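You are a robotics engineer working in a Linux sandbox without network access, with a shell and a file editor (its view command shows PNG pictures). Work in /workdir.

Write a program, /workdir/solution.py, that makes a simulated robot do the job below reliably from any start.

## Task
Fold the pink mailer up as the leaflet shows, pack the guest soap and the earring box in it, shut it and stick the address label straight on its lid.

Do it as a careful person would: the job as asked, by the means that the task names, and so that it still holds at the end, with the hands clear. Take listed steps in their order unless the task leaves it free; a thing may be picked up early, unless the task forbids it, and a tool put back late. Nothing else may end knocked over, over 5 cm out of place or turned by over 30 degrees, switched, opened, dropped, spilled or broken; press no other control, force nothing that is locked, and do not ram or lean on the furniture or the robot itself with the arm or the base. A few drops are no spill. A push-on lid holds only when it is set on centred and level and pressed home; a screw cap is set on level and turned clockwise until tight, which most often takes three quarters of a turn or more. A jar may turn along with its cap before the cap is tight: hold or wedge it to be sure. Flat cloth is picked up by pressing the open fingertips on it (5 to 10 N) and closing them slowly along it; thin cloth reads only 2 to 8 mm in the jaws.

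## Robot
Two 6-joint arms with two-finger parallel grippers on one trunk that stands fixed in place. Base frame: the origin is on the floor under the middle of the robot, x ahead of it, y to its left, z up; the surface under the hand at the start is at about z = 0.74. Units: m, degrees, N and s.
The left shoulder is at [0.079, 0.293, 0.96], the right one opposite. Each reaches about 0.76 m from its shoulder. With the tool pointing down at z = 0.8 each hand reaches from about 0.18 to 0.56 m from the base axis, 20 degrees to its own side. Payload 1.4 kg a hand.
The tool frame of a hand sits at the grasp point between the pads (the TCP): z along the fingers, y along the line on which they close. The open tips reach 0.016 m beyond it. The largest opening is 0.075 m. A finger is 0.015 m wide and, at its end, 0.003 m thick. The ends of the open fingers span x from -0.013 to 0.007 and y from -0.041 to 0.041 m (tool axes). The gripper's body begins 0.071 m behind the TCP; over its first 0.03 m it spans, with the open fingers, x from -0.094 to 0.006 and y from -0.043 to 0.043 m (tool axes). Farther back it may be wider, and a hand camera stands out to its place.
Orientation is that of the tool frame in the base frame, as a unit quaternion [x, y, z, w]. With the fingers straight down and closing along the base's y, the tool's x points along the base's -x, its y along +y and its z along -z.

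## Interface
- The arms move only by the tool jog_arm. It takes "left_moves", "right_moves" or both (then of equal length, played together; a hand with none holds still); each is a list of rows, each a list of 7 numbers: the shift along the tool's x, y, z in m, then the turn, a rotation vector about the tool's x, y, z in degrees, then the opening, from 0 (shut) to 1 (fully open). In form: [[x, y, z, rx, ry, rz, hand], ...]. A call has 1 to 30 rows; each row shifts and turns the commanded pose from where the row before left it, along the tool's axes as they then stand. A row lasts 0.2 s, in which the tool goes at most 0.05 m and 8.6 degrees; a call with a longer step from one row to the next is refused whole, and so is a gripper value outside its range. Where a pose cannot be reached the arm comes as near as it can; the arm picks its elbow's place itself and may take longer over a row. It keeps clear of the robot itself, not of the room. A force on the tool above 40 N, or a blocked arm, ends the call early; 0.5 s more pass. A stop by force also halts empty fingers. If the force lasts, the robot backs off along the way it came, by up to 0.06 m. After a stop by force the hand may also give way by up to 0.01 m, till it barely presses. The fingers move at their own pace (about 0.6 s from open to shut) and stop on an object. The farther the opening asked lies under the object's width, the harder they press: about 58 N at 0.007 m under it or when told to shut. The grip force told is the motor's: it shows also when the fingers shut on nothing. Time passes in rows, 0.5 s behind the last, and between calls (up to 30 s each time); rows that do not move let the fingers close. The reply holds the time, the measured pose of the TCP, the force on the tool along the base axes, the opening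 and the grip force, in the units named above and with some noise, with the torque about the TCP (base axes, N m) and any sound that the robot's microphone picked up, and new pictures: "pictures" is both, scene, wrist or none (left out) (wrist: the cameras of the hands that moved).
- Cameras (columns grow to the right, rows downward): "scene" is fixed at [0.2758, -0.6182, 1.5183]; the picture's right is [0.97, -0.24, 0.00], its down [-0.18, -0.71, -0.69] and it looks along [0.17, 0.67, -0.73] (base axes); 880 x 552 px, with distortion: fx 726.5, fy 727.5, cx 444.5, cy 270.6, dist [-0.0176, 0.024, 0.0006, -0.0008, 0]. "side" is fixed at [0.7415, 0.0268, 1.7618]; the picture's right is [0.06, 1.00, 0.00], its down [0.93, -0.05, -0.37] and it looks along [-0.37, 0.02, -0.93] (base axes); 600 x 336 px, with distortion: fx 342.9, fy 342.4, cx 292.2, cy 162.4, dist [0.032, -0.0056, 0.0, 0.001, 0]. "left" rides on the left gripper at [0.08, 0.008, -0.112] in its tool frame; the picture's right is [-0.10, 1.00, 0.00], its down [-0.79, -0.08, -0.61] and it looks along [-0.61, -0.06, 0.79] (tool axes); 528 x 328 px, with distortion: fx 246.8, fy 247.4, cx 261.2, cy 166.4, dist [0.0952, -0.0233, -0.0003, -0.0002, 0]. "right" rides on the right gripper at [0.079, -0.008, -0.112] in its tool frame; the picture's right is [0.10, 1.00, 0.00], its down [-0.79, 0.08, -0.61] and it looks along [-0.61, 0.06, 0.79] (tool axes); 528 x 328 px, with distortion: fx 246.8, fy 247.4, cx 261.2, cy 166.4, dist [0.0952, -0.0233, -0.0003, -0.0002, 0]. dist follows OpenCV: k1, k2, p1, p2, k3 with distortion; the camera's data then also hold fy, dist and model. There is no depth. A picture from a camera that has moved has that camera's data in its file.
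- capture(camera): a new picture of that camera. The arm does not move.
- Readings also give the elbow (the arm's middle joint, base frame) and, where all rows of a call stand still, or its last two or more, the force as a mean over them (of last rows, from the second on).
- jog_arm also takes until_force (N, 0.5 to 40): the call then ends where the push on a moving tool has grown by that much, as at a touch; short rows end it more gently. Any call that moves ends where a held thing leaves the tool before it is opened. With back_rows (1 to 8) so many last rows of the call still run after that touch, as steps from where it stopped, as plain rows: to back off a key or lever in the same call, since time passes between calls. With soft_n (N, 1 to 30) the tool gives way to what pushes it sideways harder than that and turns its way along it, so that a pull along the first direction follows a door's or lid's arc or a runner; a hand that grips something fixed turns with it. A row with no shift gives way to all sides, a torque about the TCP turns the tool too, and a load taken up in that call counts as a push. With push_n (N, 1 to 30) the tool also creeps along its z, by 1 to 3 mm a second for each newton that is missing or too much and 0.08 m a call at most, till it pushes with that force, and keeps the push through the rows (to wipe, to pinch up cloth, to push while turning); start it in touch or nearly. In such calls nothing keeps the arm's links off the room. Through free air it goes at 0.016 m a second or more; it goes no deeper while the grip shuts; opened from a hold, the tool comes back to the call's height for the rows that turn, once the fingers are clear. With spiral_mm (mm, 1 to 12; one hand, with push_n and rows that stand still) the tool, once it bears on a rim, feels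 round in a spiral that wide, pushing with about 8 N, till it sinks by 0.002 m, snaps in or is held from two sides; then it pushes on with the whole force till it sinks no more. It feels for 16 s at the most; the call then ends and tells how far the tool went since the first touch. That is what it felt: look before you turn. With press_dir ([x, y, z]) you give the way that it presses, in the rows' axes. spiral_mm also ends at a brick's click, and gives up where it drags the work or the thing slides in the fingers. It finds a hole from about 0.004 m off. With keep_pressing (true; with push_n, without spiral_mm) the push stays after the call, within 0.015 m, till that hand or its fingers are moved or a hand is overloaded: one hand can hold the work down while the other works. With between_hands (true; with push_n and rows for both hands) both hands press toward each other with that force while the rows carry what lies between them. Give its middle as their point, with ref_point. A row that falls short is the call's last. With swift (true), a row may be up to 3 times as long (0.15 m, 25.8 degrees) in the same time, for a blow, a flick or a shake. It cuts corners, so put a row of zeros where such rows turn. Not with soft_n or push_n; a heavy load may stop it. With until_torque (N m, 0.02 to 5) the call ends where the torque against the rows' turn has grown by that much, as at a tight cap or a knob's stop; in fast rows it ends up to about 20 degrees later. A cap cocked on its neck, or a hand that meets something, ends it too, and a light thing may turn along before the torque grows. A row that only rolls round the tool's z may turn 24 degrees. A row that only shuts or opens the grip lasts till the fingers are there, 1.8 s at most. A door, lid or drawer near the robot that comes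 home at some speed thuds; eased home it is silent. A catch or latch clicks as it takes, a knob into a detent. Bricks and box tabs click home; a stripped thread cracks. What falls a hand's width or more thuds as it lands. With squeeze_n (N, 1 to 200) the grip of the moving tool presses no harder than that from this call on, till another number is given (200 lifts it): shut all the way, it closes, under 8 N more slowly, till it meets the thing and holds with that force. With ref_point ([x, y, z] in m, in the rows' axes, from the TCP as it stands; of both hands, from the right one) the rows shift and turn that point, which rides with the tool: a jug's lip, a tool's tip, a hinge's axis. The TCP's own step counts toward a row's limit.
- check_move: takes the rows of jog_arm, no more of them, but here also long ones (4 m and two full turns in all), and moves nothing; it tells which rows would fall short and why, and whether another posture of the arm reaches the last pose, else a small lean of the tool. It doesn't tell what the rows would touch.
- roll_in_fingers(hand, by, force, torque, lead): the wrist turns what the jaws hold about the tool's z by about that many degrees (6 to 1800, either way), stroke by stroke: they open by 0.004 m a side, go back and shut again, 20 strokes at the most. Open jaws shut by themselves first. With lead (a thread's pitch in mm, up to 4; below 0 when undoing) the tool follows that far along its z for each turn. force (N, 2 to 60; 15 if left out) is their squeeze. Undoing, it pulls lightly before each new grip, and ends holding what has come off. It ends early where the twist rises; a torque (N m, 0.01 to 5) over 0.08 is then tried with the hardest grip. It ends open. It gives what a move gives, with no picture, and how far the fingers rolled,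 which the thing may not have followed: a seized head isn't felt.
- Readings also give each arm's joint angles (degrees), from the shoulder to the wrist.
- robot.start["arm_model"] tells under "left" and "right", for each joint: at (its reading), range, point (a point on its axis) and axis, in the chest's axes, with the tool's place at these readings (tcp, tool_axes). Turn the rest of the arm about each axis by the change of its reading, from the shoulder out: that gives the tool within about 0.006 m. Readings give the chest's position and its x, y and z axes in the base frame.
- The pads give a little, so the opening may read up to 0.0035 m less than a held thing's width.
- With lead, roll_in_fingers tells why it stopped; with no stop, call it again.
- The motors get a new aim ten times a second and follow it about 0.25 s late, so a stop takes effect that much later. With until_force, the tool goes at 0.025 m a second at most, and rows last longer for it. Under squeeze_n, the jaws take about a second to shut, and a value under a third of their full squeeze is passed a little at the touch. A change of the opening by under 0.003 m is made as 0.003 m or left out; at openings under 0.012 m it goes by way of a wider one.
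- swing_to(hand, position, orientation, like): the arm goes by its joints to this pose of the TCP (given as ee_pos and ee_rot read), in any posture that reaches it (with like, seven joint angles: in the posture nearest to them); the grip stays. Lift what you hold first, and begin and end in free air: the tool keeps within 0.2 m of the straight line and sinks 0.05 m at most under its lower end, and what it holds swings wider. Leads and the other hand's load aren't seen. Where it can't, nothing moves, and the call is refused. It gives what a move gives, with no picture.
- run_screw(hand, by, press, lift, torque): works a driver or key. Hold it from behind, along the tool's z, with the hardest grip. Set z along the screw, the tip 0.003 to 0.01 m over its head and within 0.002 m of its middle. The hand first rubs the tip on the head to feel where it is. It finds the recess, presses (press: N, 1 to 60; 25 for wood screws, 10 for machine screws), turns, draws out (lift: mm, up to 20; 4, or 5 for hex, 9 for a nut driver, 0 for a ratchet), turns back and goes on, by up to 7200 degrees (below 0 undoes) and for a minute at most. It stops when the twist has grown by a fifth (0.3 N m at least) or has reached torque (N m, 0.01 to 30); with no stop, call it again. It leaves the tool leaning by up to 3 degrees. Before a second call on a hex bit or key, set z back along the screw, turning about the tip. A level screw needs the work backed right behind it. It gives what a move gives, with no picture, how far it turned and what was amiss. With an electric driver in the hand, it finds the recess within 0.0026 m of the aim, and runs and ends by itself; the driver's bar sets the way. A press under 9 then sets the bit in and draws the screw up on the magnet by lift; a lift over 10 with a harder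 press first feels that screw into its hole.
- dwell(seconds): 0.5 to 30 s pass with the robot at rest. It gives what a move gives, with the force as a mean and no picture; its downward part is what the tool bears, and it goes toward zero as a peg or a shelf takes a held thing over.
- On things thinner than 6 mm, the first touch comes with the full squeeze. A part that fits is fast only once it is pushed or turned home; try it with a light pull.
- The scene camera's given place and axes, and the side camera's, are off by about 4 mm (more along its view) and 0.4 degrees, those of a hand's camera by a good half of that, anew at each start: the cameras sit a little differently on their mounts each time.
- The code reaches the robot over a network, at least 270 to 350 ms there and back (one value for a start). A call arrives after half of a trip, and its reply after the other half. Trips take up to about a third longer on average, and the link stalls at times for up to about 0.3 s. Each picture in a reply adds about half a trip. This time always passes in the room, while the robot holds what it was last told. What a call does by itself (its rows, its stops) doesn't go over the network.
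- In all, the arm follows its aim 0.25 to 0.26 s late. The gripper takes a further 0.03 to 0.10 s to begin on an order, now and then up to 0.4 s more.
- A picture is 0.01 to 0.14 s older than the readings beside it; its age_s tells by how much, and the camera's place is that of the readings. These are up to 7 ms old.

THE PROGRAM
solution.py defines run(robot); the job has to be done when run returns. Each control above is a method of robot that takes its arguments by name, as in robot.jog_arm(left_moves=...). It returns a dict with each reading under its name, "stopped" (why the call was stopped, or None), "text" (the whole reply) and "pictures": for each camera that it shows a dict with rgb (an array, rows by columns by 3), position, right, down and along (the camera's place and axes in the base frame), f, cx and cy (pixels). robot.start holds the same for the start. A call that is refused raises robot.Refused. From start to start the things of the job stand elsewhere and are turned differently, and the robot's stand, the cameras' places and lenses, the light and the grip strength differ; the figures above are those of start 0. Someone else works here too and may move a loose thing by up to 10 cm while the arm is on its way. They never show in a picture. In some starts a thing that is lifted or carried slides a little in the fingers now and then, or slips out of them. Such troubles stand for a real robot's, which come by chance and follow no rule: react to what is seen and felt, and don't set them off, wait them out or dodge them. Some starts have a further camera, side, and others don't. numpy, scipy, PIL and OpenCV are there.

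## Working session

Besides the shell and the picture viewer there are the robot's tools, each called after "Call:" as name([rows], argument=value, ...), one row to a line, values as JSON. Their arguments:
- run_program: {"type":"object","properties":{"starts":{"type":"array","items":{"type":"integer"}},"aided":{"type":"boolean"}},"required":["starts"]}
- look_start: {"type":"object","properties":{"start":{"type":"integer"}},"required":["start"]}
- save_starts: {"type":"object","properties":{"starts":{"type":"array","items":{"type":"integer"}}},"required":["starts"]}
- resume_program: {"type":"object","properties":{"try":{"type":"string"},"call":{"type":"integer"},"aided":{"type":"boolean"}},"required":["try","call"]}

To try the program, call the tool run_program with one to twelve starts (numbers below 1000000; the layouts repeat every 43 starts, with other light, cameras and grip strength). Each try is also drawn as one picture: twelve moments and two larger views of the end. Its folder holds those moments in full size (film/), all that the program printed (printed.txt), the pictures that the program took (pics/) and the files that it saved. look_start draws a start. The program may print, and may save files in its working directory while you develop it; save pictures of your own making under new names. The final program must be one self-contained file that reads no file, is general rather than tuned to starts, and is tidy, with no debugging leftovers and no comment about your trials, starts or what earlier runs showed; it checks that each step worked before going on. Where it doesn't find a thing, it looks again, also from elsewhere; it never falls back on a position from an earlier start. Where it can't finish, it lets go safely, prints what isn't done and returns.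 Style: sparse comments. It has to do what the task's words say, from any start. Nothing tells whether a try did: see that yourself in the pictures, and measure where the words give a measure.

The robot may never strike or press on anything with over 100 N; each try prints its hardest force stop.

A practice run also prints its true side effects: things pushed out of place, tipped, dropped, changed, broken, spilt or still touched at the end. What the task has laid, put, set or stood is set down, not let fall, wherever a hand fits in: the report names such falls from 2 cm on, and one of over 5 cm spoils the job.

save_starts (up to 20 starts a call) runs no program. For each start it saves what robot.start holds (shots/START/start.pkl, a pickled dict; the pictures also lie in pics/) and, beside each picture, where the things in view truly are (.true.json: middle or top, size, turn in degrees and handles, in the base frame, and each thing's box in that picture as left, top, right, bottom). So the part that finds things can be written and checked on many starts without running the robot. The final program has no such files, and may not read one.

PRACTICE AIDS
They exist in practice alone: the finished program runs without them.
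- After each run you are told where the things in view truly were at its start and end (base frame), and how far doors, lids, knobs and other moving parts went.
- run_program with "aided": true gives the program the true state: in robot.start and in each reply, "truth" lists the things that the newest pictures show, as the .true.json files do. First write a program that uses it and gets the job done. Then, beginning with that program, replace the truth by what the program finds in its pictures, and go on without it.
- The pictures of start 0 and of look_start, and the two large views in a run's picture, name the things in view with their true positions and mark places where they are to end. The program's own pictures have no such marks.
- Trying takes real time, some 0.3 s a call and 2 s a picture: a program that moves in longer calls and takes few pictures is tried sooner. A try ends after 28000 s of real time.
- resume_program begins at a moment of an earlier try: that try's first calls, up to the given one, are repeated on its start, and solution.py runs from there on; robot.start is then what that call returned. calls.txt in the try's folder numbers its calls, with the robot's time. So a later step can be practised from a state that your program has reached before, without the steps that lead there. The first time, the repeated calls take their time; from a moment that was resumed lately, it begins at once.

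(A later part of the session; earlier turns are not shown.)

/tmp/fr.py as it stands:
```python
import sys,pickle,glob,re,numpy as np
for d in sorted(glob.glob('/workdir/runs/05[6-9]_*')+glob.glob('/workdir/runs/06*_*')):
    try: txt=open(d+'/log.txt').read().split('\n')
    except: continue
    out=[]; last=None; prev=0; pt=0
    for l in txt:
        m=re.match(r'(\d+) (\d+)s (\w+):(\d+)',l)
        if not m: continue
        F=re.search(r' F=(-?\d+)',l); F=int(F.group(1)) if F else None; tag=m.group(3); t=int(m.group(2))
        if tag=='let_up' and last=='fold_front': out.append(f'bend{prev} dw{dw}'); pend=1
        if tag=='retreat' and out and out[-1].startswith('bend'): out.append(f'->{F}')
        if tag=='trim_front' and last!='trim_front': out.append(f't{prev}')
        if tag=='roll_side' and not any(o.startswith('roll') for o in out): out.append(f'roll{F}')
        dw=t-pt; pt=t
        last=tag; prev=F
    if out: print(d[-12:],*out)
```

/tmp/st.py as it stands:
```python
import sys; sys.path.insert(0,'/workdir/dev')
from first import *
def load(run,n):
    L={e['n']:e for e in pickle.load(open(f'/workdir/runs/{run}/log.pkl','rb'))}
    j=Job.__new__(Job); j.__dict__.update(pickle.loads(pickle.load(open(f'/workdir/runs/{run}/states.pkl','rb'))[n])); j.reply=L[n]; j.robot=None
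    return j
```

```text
truly, parts that move: pink mailer right back ear turns from 90 (shut) to 0 (open) degrees: 0 at the start, 0 to 172 on the way, 89.5 at the end; pink mailer right wall top turns from 90 (shut) to 0 (open) degrees: -0 at the start, -0.1 to 99.2 on the way, 93.5 at the end; pink mailer right outer wall turns from 90 (shut) to 0 (open) degrees: -0 at the start, -0 to 90.4 on the way, 89.6 at the end; pink mailer right inner wall turns from 90 (shut) to 0 (open) degrees: -0 at the start, -0 to 98.5 on the way, 85.8 at the end; pink mailer right lid wing turns from 90 (shut) to 0 (open) degrees: 0 at the start, -0.5 to 172 on the way, 103.1 at the end; pink mailer right front ear turns from 90 (shut) to 0 (open) degrees: -0 at the start, -27.9 to 172 on the way, 89.5 at the end; pink mailer back wall turns from 90 (shut) to 0 (open) degrees: -0 at the start, -0.1 to 92.8 on the way, 91.2 at the end; pink mailer front wall turns from 90 (shut) to 0 (open) degrees: 0 at the start, 0 to 146.7 on the way, 89.3 at the end

start 288: the program ran to its end; ended at 796 s after 250 calls; force stops 0; side effects: none; picture: runs/066_start288/film.png
truly, at the start (base frame, m): pink mailer middle [0.277, -0.112, 0.741], turned -138.0 degrees; guest soap middle [0.338, 0.334, 0.749], turned 85.0 degrees; pink mailer inside top [0.28, -0.115, 0.743], turned -138.0 degrees; earring box middle [0.496, 0.115, 0.749], turned -86.0 degrees; address label middle [0.305, -0.491, 0.815], turned -66.0 degrees; pink mailer back wall middle [0.332, -0.173, 0.741], turned to -0.0 degrees (shut 90.0, open 0.0); pink mailer lid middle [0.385, -0.234, 0.741], turned to -0.0 degrees (shut 90.0, open 0.0); pink mailer right lid wing middle [0.307, -0.303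, 0.741], turned to 0.0 degrees (shut 90.0, open 0.0); pink mailer right back ear middle [0.247, -0.247, 0.741], turned to 0.0 degrees (shut 90.0, open 0.0); pink mailer tuck flap middle [0.436, -0.291, 0.741], turned to -0.0 degrees (shut 90.0, open 0.0); pink mailer right outer wall middle [0.184, -0.194, 0.741], turned to -0.0 degrees (shut 90.0, open 0.0); pink mailer left lid wing middle [0.463, -0.164, 0.741], turned to 0.0 degrees (shut 90.0, open 0.0); pink mailer right wall top middle [0.159, -0.217, 0.741], turned to -0.0 degrees (shut 90.0, open 0.0); pink mailer left back ear middle [0.415, -0.098, 0.741], turned to 0.0 degrees (shut 90.0, open 0.0); pink mailer right inner wall middle [0.135, -0.239, 0.741], turned to -0.0 degrees (shut 90.0, open 0.0); label feeder middle [0.351, -0.47, 0.777], turned -66.0 degrees
truly, at the end (base frame, m): pink mailer middle [0.426, -0.005, 0.741], turned -29.0 degrees; guest soap middle [0.395, 0.014, 0.752], turned 62.0 degrees; pink mailer inside top [0.428, -0.001, 0.743], turned -29.0 degrees; earring box middle [0.45, -0.013, 0.752], turned -28.0 degrees; address label middle [0.446, -0.014, 0.802], turned -29.0 degrees; pink mailer left wall top middle [0.347, 0.038, 0.803], turned to 78.5 degrees (shut 90.0, open 0.0); pink mailer left back ear middle [0.36, 0.063, 0.77], turned to 89.5 degrees (shut 90.0, open 0.0); pink mailer left lid wing middle [0.359, 0.033, 0.778], turned to 102.1 degrees (shut 90.0, open 0.0); pink mailer left outer wall middle [0.344, 0.04, 0.772], turned to 89.7 degrees (shut 90.0, open 0.0); pink mailer left inner wall middle [0.35, 0.037, 0.774], turned to 100.7 degrees (shut 90.0, open 0.0); pink mailer front wall middle [0.401, -0.05, 0.772], turned to 89.3 degrees (shut 90.0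, open 0.0); pink mailer tuck flap middle [0.402, -0.048, 0.771], turned to 88.1 degrees (shut 90.0, open 0.0); pink mailer left front ear middle [0.333, 0.013, 0.771], turned to 89.6 degrees (shut 90.0, open 0.0); pink mailer back wall middle [0.45, 0.04, 0.772], turned to 91.2 degrees (shut 90.0, open 0.0); pink mailer lid middle [0.426, -0.005, 0.8], turned to 91.5 degrees (shut 90.0, open 0.0); pink mailer right front ear middle [0.491, -0.074, 0.771], turned to 89.6 degrees (shut 90.0, open 0.0)
truly, parts that move: pink mailer back wall turns from 90 (shut) to 0 (open) degrees: -0 at the start, -0 to 92.7 on the way, 91.2 at the end; pink mailer lid turns from 90 (shut) to 0 (open) degrees: -0 at the start, -3.6 to 91.5 on the way, 91.5 at the end; pink mailer right lid wing turns from 90 (shut) to 0 (open) degrees: 0 at the start, -1.5 to 172 on the way, 103.2 at the end; pink mailer right back ear turns from 90 (shut) to 0 (open) degrees: 0 at the start, 0 to 172 on the way, 89.5 at the end; pink mailer tuck flap turns from 90 (shut) to 0 (open) degrees: -0 at the start, -0 to 119.7 on the way, 88.1 at the end; pink mailer right outer wall turns from 90 (shut) to 0 (open) degrees: -0 at the start, -0 to 90.4 on the way, 89.6 at the end; pink mailer left lid wing turns from 90 (shut) to 0 (open) degrees: 0 at the start, 0 to 172 on the way, 102.1 at the end; pink mailer right wall top turns from 90 (shut) to 0 (open) degrees: -0 at the start, -0.1 to 99 on the way, 82.6 at the end
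```

```bash
cd /workdir; cp dev/final_062.py solution.py; for s in 259 266 261 267 268 274 292 276 272 281 260 288; do echo "== $s" $(grep -E "^## " runs/066_start$s/log.txt | awk '{print $3}' | tr '\n' ' '); grep -E "TROUBLE|FAILED|Error|label fit" runs/066_start$s/log.txt | sed 's/(the readings[^[]*//' | cut -c1-200 | uniq -c | head -12; done; python3 /tmp/fr.py | grep 066_; cat /tmp/stress.txt | tr -d '"' | tr '\n' ';' | cut -c1-2500
```

```text
== 259 24s 70s 328s 449s 517s 675s 771s
      1 TROUBLE stopped in row 13 (right hand): the force on the tool passed its limit at 40 N ['fold_front:435', 'watch:250', 'run:263', 'play:855']
      2    label fit [ 1.8 -2.1 -0.9] true [-0.2  1.1  1. ]
== 266 27s arrange 395s 623s 747s 832s 987s label
      1 TROUBLE bring blank failed: it did not take ['arrange:1266', 'until:1227']
      1 ## FAILED arrange
      2    label fit [  1.7 -14.4  -3.8] true [  1.9 -13.   -3.3]
      1 TROUBLE the label is 14 mm off and turned by -4 degrees ['label:1429']
      1 ## FAILED label
== 261 24s 127s 356s 496s 562s 839s 918s
      2 TROUBLE a place is out of reach ['fold_tuck:733', 'hold_lid:709', 'arrive:60', 'cross:912']
      2    label fit [ 1.6 -4.1  1.7] true [ 2.7 -2.5 -0.8]
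== 267 26s 158s 391s 502s 568s 726s 826s
      2    label fit [-1.3 -5.5 -1.1] true [ 2.   1.2 -0.6]
== 268 27s 67s 294s 402s 469s 626s 726s
      2    label fit [ 2.9 -1.   0.9] true [ 4.7 -2.1 -0.5]
== 274 24s 111s 382s 534s 601s 759s label label
      1 TROUBLE the front wall did not come up ['fold_front:445']
      1    label fit None true [ 226.8 -389.6  -58.8]
      1    label fit None true [ 227.6 -388.9  -58.6]
      1    label fit None true [ 227.3 -389.   -58.6]
      1 TROUBLE apply label failed: it did not take ['label:1426', 'until:1227']
      1 ## FAILED label
      1    label fit None true [ 226.9 -388.8  -58.7]
      1    label fit None true [ 227.6 -388.8  -58.6]
      1    label fit None true [ 227.  -388.9  -58.7]
      1    label fit None true [ 228.5 -388.1  -58.5]
      1 TROUBLE apply label failed: it did not take ['label:1426', 'until:1227']
      1 ## FAILED label
== 292 24s 163s 378s 517s 584s 833s 1022s
      1    label fit None true [ 253.3 -229.   -47.2]
      2    label fit [ 0.7  1.4 -0.5] true [ 2.6  5.2 -1.2]
== 276 31s 122s 355s 499s 602s 880s label label
      2 TROUBLE the guest soap does not stay put ['bring_blank:1146', 'park:966', 'take:929']
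      1 TROUBLE the guest soap does not stay put ['pack:981', 'park:966', 'take:929']
      1 TROUBLE the label is not where it was ['apply_label:1420', 'take_label:1359']
      2    label fit [ 2.6 11.7  3. ] true [ 1.4 11.   1.9]
      1 TROUBLE the label is 12 mm off and turned by 3 degrees ['label:1429']
      1 ## FAILED label
      2    label fit [ 2.6 11.7  2.8] true [ 1.8 10.9  1.8]
      1 TROUBLE the label is 12 mm off and turned by 3 degrees ['label:1429']
      1 ## FAILED label
== 272 27s 68s 277s 410s 478s 668s 781s
      2    label fit [-0.   0.9 -0.5] true [ 1.4  1.1 -0.3]
== 281 23s 80s 300s 427s 507s 657s 754s
      2    label fit [-1.2 -8.4 -1. ] true [-1.1  1.  -0.2]
== 260 24s 41s 278s 394s 464s 648s 760s
      1 TROUBLE stopped in row 4 (right hand): the force on the tool passed its limit at 40 N ['fold_front_ear:500', 'run:263', 'play:855']
      1 TROUBLE row 7 (row 7: the arm would meet the robot's body; short by 0.007 m and 1.0 degrees) ['fold_front_ear:497', 'run:263', 'play:855']
      2    label fit [ 1.1 -2.4 -0.3] true [1.7 2.2 0. ]
== 288 27s 70s 322s 467s 539s 694s 796s
      1 TROUBLE a flap is out of reach ['crease_side:471', 'stance:329']
      2    label fit [ 0.9 -0.2 -3.6] true [ 3.2  0.9 -1.1]
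066_start259 bend156 dw23 ->93 t81 rollNone
066_start260 bend147 dw27 ->88 t81 rollNone
066_start261 bend147 dw29 ->88 t83 rollNone
066_start266 bend158 dw22 ->88 t82 roll93
066_start267 bend154 dw29 ->92 t79 roll93
066_start268 bend150 dw27 ->90 t80 roll90
066_start272 bend150 dw26 ->89 t81 roll90
066_start274 bend157 dw22 ->92 t80 rollNone
066_start276 bend147 dw28 ->88 t82 rollNone
066_start281 bend146 dw29 ->87 t82 rollNone
066_start288 bend153 dw26 ->92 t80 rollNone
066_start292 bend148 dw29 ->88 t72 t87 roll89
0 ['8', '7', '3'];1 ['6', '5', '7'];2 ['6', '7', '5'];3 ['884', '883', '982'];4 ['4', '3', '4'];5 ['6', '6', '7'];6 ['3', '4', '5'];7 ['89', '884', '884'];8 ['7n6n8', '7n7n82', '6n7n9'];9 ['985', '886', '885'];10 ['5', '5', '6'];11 ['7', '7', '6'];12 ['85', '84', '93'];13 ['3', '3', '4'];14 ['6', '4', '5'];15 ['6', '7', '7'];16 ['7', '7', '9'];17 ['5', '6', '6'];18 ['1', '1', '3'];19 ['888', '888', '888'];20 ['2', '2', '2'];21 ['886', '887', '983'];22 ['71', '5', '6'];23 ['97', '88', '38n7'];24 ['83', '84', '93'];25 ['4', '5', '5'];26 ['886', '986', '887'];27 ['5', '4', '6'];28 ['6', '7', '6'];29 ['871', '87', '87'];30 ['7', '6', '8'];31 ['884', '884', '884'];32 ['4', '4', '5'];33 ['3', '2', '5'];34 ['88n8', '887', '888'];35 ['882', '882', '983'];36 ['989', '8892', '988'];37 ['894', '885', '889'];38 ['3', '3', '5'];39 ['6', '5', '6'];40 ['888', '8881', '888'];41 ['81', '9', '8'];42 ['5', '4', '4'];
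```

```bash
cd /workdir; ls; wc -l dev/*.py solution.py
```

```text
dev
out
pics
runs
shots
solution.py
start0
     10 dev/boot.py
      6 dev/build.py
     24 dev/common.py
    940 dev/core.py
    623 dev/core_ctx11.py
    628 dev/core_ctx14.py
    661 dev/core_ctx16.py
    702 dev/core_ctx17a.py
    917 dev/core_ctx18a.py
    921 dev/core_ctx19a.py
    921 dev/core_ctx21a.py
    932 dev/core_ctx22a.py
    940 dev/core_ctx25a.py
      5 dev/dry.py
     22 dev/events.py
     17 dev/evload.py
     18 dev/evs2.py
     29 dev/evt.py
     28 dev/evt2.py
     15 dev/evt3.py
     96 dev/exp.py
   2358 dev/final.py
   2358 dev/final_062.py
    122 dev/first.py
    118 dev/first_ctx14.py
     94 dev/first_ctx16.py
     29 dev/fric.py
     26 dev/geom.py
    136 dev/harness.py
   1454 dev/job.py
    564 dev/job_ctx10.py
    584 dev/job_ctx11.py
    600 dev/job_ctx12.py
    649 dev/job_ctx14.py
    903 dev/job_ctx15.py
    972 dev/job_ctx16.py
    967 dev/job_ctx17a.py
   1210 dev/job_ctx18a.py
   1229 dev/job_ctx19a.py
   1302 dev/job_ctx21a.py
   1337 dev/job_ctx22a.py
   1400 dev/job_ctx23a.py
   1412 dev/job_ctx24a.py
   1415 dev/job_ctx25a.py
    392 dev/job_ctx9.py
    155 dev/job_old.py
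     24 dev/kfit.py
     24 dev/kin.py
     60 dev/lab_exp.py
     74 dev/lib.py
     18 dev/local.py
     59 dev/outl.py
      8 dev/pics.py
     16 dev/replay.py
     30 dev/scan.py
     20 dev/sheet.py
     20 dev/show.py
    148 dev/sim.py
      4 dev/sol_hybrid.py
     22 dev/stiff.py
     15 dev/summ.py
     37 dev/synth.py
     26 dev/t_fing.py
     15 dev/t_fing2.py
    156 dev/track_old.py
     35 dev/wfit.py
   2358 solution.py
  33410 total
```

```bash
cd /workdir; sed -n 100,175p dev/job.py
```

```text
    def wait(self, rows):
        return self.to(force=self.force, rows=rows, moment=self.moment)


class Crease:
    """A crease of the flat blank, and the upright plane in which its flap is folded."""

    def __init__(self, origin, inward, length):
        self.origin, self.inward, self.length = vec(*origin, 0), inward, length

    def point(self, u, z):
        return self.origin + u * self.inward + z * Z

    def along(self, angle):
        return Z * sin(angle) - self.inward * cos(angle)

    def arc(self, angle, radius):
        return self.origin + Z * CARD / 2 + radius * self.along(angle)

    def tilted(self, R, tilt):
        return rot(np.cross(self.inward, Z) * tilt) @ R


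def upright(body, lean):
    return facing(leaning((body, lean)), body)


def label_tab(R):
    """Where on the label's free edge a hand with these axes pinches it: at the corner toward its own bulk."""
    return vec(-32 * np.sign(R[0, 2] + 0.8 * R[0, 0]), -22, 0) + 3 * unit(R[:, 2] * (1, 1, 0))


def label_way(R, height):
    """The fingertips at the label's edge, drawn back from it, and lifted clear."""
    p, back = label_tab(R) + (height - 10 * R[2, 2]) * Z, -unit(R[:, 2] * (1, 1, 0))
    return p, p + 32 * back, p + 45 * back + 40 * Z, p + 45 * Z


def peeling(R, p, roll):
    """The fingertips' place and axes after they have rolled the label's pinched corner up."""
    side = np.sign(p[0])
    T = about(vec(15 * side, 0, FEEDER), -side * roll * Y)
    return at(T, p), T[:3, :3] @ R


def side_creases(*hands):
    return [f"{hand} {name}" for hand in hands for name in ("wall", "top", "inner")]


def turned_like(P, like, name):
    """Of a block's poses that look the same, the one nearest to like."""
    turn = wrap(yaw_of(P) - yaw_of(like), 90 if SIZES[name][0] == SIZES[name][1] else 180)
    return flat_pose(*P[:2, 3], yaw_of(like) + turn)


def on_lid(lid, x, y=196):
    return at(panel_poses({"back": 90, "lid": lid})["lid"], (x, y, 0))


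class Job(Rig):
    def __init__(self, robot):
        super().__init__(robot)
        self.angles = dict.fromkeys(NAMES, 0.0)
        self.loose, self.locked, self.pinched, self.things = set(), set(), set(), {}
        self.M = self.work = self.feeder = self.leaflet = self.edge = None
        self.walled = self.pressed = self.laid = False
        self.label_axes, self.grip_height, self.attempt, self.lost, self.doubts = None, 6, 0, 0, []

    def note(self, trouble):
        print(f"trying again: {trouble}")
        return trouble

    def find_blank(self):
        view = self.view("scene")
        grid = table_grid((430, 0), 400, 8, CARD)
```

```bash
cd /workdir; sed -n 1180,1460p dev/job.py
```

```text
        """The score and pose of a thing on the table or of the label on its feeder."""
        if name != "label":
            score, P = find_block(views, name, SIZES[name], 0, centre, half)
            rim = at(P, dotted(*rectangle(48, 52)))
            ground = [view.sample(view.colour(kind), view.project(rim)) > 0 for view in views for kind in ("wood", "card")]
            return score - 0.3 * (np.any(ground, 0).mean() < 0.4), P
        for view in views:
            view.heeded = 1 - view.covered(at(self.leaflet, LEAFLET))
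        return find_block(views, name, SIZES[name], FEEDER, centre, half, range(-138, -41, 6))

    def seek(self, name, views, guess=None):
        """Finds a thing or the label on its side of the table, and looks again from elsewhere till it is sure."""
        hand = "right" if name == "label" else "left"
        s, visited = -SIDE[hand], []
        spots = [(400, 330), (290, 400), (520, 250), (450, 440), (380, 170)]
        score, guess = self.spot(name, views, (450, s * 290), 250) if views else (0.5, guess)
        best = (score, guess) if views and score > 0.5 else (0.5, None)
        while score < 0.72 and spots:
            above = vec(np.clip(guess[0, 3] - 10, 280, 560), np.clip(s * guess[1, 3], 150, 470))
            fresh = score > 0.4 and all(np.linalg.norm(above - spot) > 50 for spot in visited)
            x, y = above if fresh and len(visited) < 6 else spots.pop(0)
            visited.append((x, y))
            y = max(y, (s * self.M[1, 3] + 225) * (self.angles["back"] > 60))
            T = self.eased(hand, placed(flat_pose(x, s * y, -90), (0, 0, 200), upright(Y, 8 if x > 330 else -4)))
            self.play({hand: self.rise(hand, TABLE + 130)}, {hand: self.gap[hand]})
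            self.play({hand: self.swing(hand, T)}, {hand: 0}, rest=2, pictures="wrist")
            score, guess = self.spot(name, [self.look(hand)], (450, s * 290), 250)
            best = max(best, (score, guess), key=lambda found: found[0])
        if score < 0.72 and best[1] is None:
            raise Trouble(f"the {name} is not to be found")
        return best[1]

    def until(self, done, step, *args, creases=(), tries=3):
        """Repeats a step, which may bend these creases, till it is seen to have worked."""
        why = "it did not take"
        for self.attempt in range(tries):
            if done():
                return
            cramped = False
            try:
                step(*args)
            except Trouble as trouble:
                why, cramped = self.note(trouble), isinstance(trouble, Unreachable) or "would meet" in str(trouble)
            self.clear(*creases)
            if cramped and step != self.bring_blank and self.label_axes is None:
                self.recentre()
        if not done():
            raise Trouble(f"{step.__name__.replace('_', ' ')} failed: {why}")

    def recentre(self):
        """Brings the mailer to its place, and with every further try nearer to the middle of both arms' reach."""
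        self.work = blend(self.work, flat_pose(410, 10, -92), 0.25 * bool(self.attempt))
        if self.walled:
            self.keep_near(self.work, 10, 3, self.bring_box, self.work, tries=1)
        elif max(self.angles[hand + " back ear"] for hand in HANDS) < 70:
            self.keep_near(self.work, 10, 3, self.bring_blank, tries=1)
        elif max(map(self.side_bend, HANDS)) < 215:
            self.keep_near(self.work, 10, 3, self.square, tries=1)

    def crease(self, name, angle, step, *args, also=(), tries=4):
        self.until(lambda: self.angles[name] > angle, step, *args, creases=[name, *also], tries=tries)

    def keep_near(self, goal, shift, turn, step, *args, tries=3):
        """Brings the mailer back if it has strayed; the work goes on even where that does not quite succeed."""
        for _ in range(tries):
            if self.astray(goal, shift, turn):
                try:
                    step(*args)
                except Trouble as trouble:
                    self.note(trouble)
                self.clear()

    def prepare(self):
        for tries_left in (2, 1, 0):
            self.find_blank()
            if self.calibrate():
                break
            if not tries_left:
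                raise Trouble("the blank is not to be seen")
            self.run(*(self.away(hand) for hand in HANDS))
        self.survey()
        self.clear()

    def arrange(self):
        self.work = self.place_for(*CREASING)
        ready = lambda: not self.astray(self.work, 28, 10) and all(self.berth(P, [self.work]) > 50 for P in self.things.values())
        self.until(ready, self.bring_blank, tries=10)

    def make_creases(self):
        for hand in HANDS[::-1]:
            self.crease(hand + " back ear", 70, self.fold_back_ear, hand)
            self.keep_near(self.work, 35, 12, self.square)
        self.until(lambda: self.angles["base"] + self.angles["back"] > 9, self.crease_back, "right", creases=["base", "back"])
        self.crease("front", 83, self.fold_front, "left", also=["left front ear", "right front ear"])
        self.keep_near(self.work, 25, 7, self.square)
        for hand in HANDS:
            self.crease(hand + " front ear", 68, self.fold_front_ear, hand)
        self.keep_near(self.work, 25, 7, self.square)
        for hand in HANDS:
            self.crease(hand + " wall", 15, self.crease_side, hand)

    def make_walls(self):
        try:
            self.until(lambda: len(self.locked) == 2, self.build_walls, creases=side_creases(*HANDS) + ["lid"])
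        except Trouble:
            if any(self.angles[hand + " wall"] < 82 or self.side_bend(hand) < 245 for hand in HANDS):
                raise
            self.doubts.append("a side wall's tab was not heard to click home")
        self.walled, self.loose = True, {"lid"}
        self.angles.update({name: 90 for name in NAMES if name in ("front", "back") or "ear" in name}, base=0)
        self.angles.update(zip(side_creases(*HANDS), (90, 81, 99) * 2))
        self.work = self.place_for(*CLOSING)

    def keep_box(self):
        self.keep_near(self.work, 28, 9, self.bring_box, self.work)

    def fill(self):
        self.keep_box()
        for name in list(self.things):
            self.until(lambda: self.packed(name), self.pack, name, tries=4)
            del self.things[name]

    def shut(self):
        self.crease("tuck", 52, self.fold_tuck, also=["lid", "left wing", "right wing"], tries=5)
        self.until(lambda: not self.open_wings(), self.fold_wings, creases=["lid", *LID_FLAPS])
        self.angles.update({"left wing": 100, "right wing": 100})
        self.loose = {"lid", "tuck"}
        self.until(lambda: self.pressed and self.lid_angle() > 83, self.close_lid, creases=["lid", "tuck"], tries=9)
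        self.loose = {"lid"}

    def label_plan(self):
        """Tool axes that reach the label's free edge, and a place for the mailer where they reach its lid."""
        grips = itertools.product((15, 22, 30, 38, 46, 54), range(-60, 61, 15), (1, -1))
        places = list(itertools.product((410, 450, 490), (0, -45, 45, 90), range(-75, 76, 15), (23, 31)))
        places.sort(key=lambda p: p[0] + abs(p[1]) + 2 * abs(p[2] + 5) + 20 * p[3])
        places[:0] = [(*self.M[:2, 3], yaw_of(self.M) + 90, slope) for slope in (23, 31)]
        # Fingers whose broad side points over the lid would come to rest on it.
        awkward = lambda pitch, turn, side: pitch + 0.4 * abs(turn) + 1.5 * max(0, side * turn - 22.5 - 7.5 * side)
        for pitch, turn, side in sorted(grips, key=lambda grip: awkward(*grip)):
            grip = lambda pitch: rot(-X * pitch) @ rot(Z * turn) @ facing(Y, side * X)
            way = label_way(grip(pitch), FEEDER)
            taking = [placed(self.feeder, p, grip(pitch)) for p in way] + [placed(self.feeder, *peeling(grip(pitch), way[0], 14))]
            if not self.reaches("right", *taking, room=8):
                continue
            centres, radii = map(np.concatenate, zip(*(self.balls("right", T) for T in taking)))
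            for x, y, yaw, slope in places:
                M = flat_pose(x, y, yaw - 90)
                beside = np.linalg.norm(np.maximum(abs(at(inv(M), centres)) - (96, 55, LID), 0), axis=1) - radii
                poses = [placed(M @ LABEL_PLACE, p, grip(slope)) for p in label_way(grip(slope), LID)]
                if self.intrusion(at(M, BOX_RIM)).max() < -25 and beside.min() > 14 and self.reaches("right", *poses, room=20, margin=9) \
                        and self.label_pin(M @ LABEL_PLACE, poses)[0] > 36:
                    return grip(pitch), grip(slope), M
        raise Unreachable("the label is out of reach")

    def label_pin(self, F, others):
        """The room, place and axes with which the left hand best holds the label down beside the right one."""
        best = (-np.inf, None, None)
        for ahead, x, heading, lean in itertools.product((-5, 14), (-28, 0, 28), (-65, -35), (30, 40)):
            p, R = vec(x, 22, LID), F[:3, :3].T @ facing(leaning((-Y, lean), (X, ahead)), rot(Z * heading) @ X)
            poses = [placed(F, p + z * Z, R) for z in (0, 45)]
            if self.reaches("left", *poses):
                room = min(self.apart(P, T) for P in poses for T in others[:2])
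                best = max(best, (room, p, R), key=lambda b: b[0])
                if best[0] > 44:
                    break
        return best

    def away(self, hand):
        T = inv(self.M) @ self.eased(hand, placed(flat_pose(350, -SIDE[hand] * 340, -90), Z * 170, upright(unit((-SIDE[hand], 0.6, 0)), 15)))
        return Stroke(self, hand, T[:3, :3], gap=OPEN).arrive(at(T, TIP), 130)

    def take_label(self, R, lay):
        """Pinches a corner of the label and lifts it off the feeder."""
        high = self.feeder[:3, :3].T @ self.eased("right", placed(self.feeder, (0, -10, 140), upright(Y, 10)))[:3, :3]
        self.run(Stroke(self, "right", high, frame=self.feeder).arrive((0, -10, 140), 130).wait(1), self.away("left"), pictures="wrist")
        score, P = self.spot("label", [self.look("right")], self.feeder[:2, 3], 100)
        moved = score < 0.62 or np.linalg.norm((inv(self.feeder) @ P)[:2, 3]) > 30
        self.feeder = P if score > 0.62 else self.seek("label", [], self.feeder)
        if moved:
            raise Trouble("the label is not where it was")
        p, before, _, above = label_way(R, FEEDER)
        stroke = Stroke(self, "right", R, gap=24, frame=self.feeder).arrive(before, 140)
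        self.run(stroke.wait(1))
        self.run(stroke.to(p, step=8))
        p = p + 0.6 * (p - stroke.reached())
        for higher, roll in ((0, 24), (5, 24), (7, 0), (2, 32)):
            self.run(stroke.to(p + higher * Z, R).wait(1))
            stroke.gap = 0
            self.run(stroke.wait(4), squeeze_n=200)
            self.run(stroke.to(*peeling(R, stroke.p, roll), rows=5).wait(2))
            height = stroke.reached()[2]
            self.run(stroke.to(force=3 * Z, rows=2).wait(1).by(4 * Z, force=9 * Z, rows=2).wait(2))
            if stroke.reached()[2] > height + 7:
                self.label_axes = lay
                return self.run(stroke.by(14 * Z).to(above + 10 * Z, R))
            stroke.to(rows=2).to(gap=24).wait(2)
        self.run(stroke.to(p, R).to(before))
        raise Trouble("the label does not come off the feeder")

    def lay_label(self, R):
        p, back, clear, above = np.array(label_way(R, LID)) + (4, 2, 0)
        self.run(self.aside("left", 55))
        stroke = Stroke(self, "right", R, frame=self.M @ LABEL_PLACE).arrive(above + 10 * Z, 150)
        self.watch(stroke.wait(1))
        stroke.frame = F = self.M @ LABEL_PLACE
        self.run(stroke.to(p + 22 * Z).wait(1))
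        self.run(stroke.to(p + 7 * Z, step=5).wait(1))
        room, spot, axes = self.label_pin(F, [placed(F, q, R) for q in (p, back, clear)])
        if room > 15:
            pin = Stroke(self, "left", axes, frame=F).arrive(spot + 40 * Z, 120)
            self.run(pin)
            self.run(pin.to(spot + 8 * Z).to(spot, force=-7 * Z, rows=3).wait(1))
        self.run(stroke.to(gap=9).by(3 * Z).wait(1))
        self.label_axes, self.laid = None, True
        self.run(stroke.to(back + 10 * Z, step=6))
        if room > 15:
            self.run(pin.to(rows=1).by(Z * 25, step=13))
            self.run(self.away("left"))
        self.run(stroke.to(clear, step=20))

    def smooth_label(self):
        self.run(self.away("right"))
        dabs = [at(LABEL_PLACE, (x, y, LID)) for x, y in ((-30, 22), (0, 22), (30, 22), (30, 0), (30, -22), (0, -22), (-30, -22), (-30, 0), (0, 0))]
        far = max(at(self.M, dabs), key=lambda p: np.linalg.norm(p - self.arms["left"].points[0]))
        R = self.M[:3, :3].T @ self.eased("left", placed(np.eye(4), far + (8, 0, 40), upright(unit((1, -1, 0)), 10)))[:3, :3]
        pin = Stroke(self, "left", R).arrive(dabs[0] + 12 * Z, 110)
        for p in dabs:
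            pin.to(p + 13 * Z, step=30).to(p, force=-7 * Z, rows=2).wait(1).to(p + 13 * Z, rows=2)
        self.run(pin.by(40 * Z, step=20))

    def label_fit(self):
        """The label's place and turn on the lid, measured from where it belongs, or None."""
        score, P = find_block([self.look(hand) for hand in HANDS], "label", SIZES["label"], LID + 0.5, self.M[:2, 3], 70)
        if score > 0.5:
            return tuple(offset(inv(self.M @ LABEL_PLACE) @ turned_like(P, self.M, "label"))[[0, 1, 5]])

    def apply_label(self):
        if self.label_axes is None:
            take, lay, M = self.label_plan()
            self.keep_near(M, 20, 7, self.bring_box, M)
            self.take_label(take, lay)
        self.lay_label(self.label_axes)
        self.clear("lid")
        self.smooth_label()

    def label(self):
        self.until(lambda: self.laid and self.label_fit(), self.apply_label, creases=["lid"])
        x, y, turn = self.label_fit()
        if np.hypot(x, y) > 12 or abs(turn) > 5:
            raise Trouble(f"the label is {np.hypot(x, y):.0f} mm off and turned by {turn:.0f} degrees")


STAGES = {"finding the blank and the things": Job.prepare, "placing the blank": Job.arrange,
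          "folding the ears and the front wall": Job.make_creases, "locking the side walls": Job.make_walls,
          "packing the soap and the earring box": Job.fill, "shutting the lid": Job.shut, "sticking the label on": Job.label}


def run(robot):
    job, undone, failures = Job(robot), list(STAGES), 0
    while undone and failures < 3:
        try:
            if failures and job.feeder is not None:
                job.clear(*job.loose)
            STAGES[undone[0]](job)
            del undone[0]
        except Exception as trouble:
            failures += 1
            print(f"{undone[0]}: {trouble}")
    if undone:
        job.give_up()
        print("Not done:", "; ".join(undone))
    else:
        print("The mailer is packed, shut and labelled.")
    for doubt in job.doubts:
        print("Not certain:", doubt)
```

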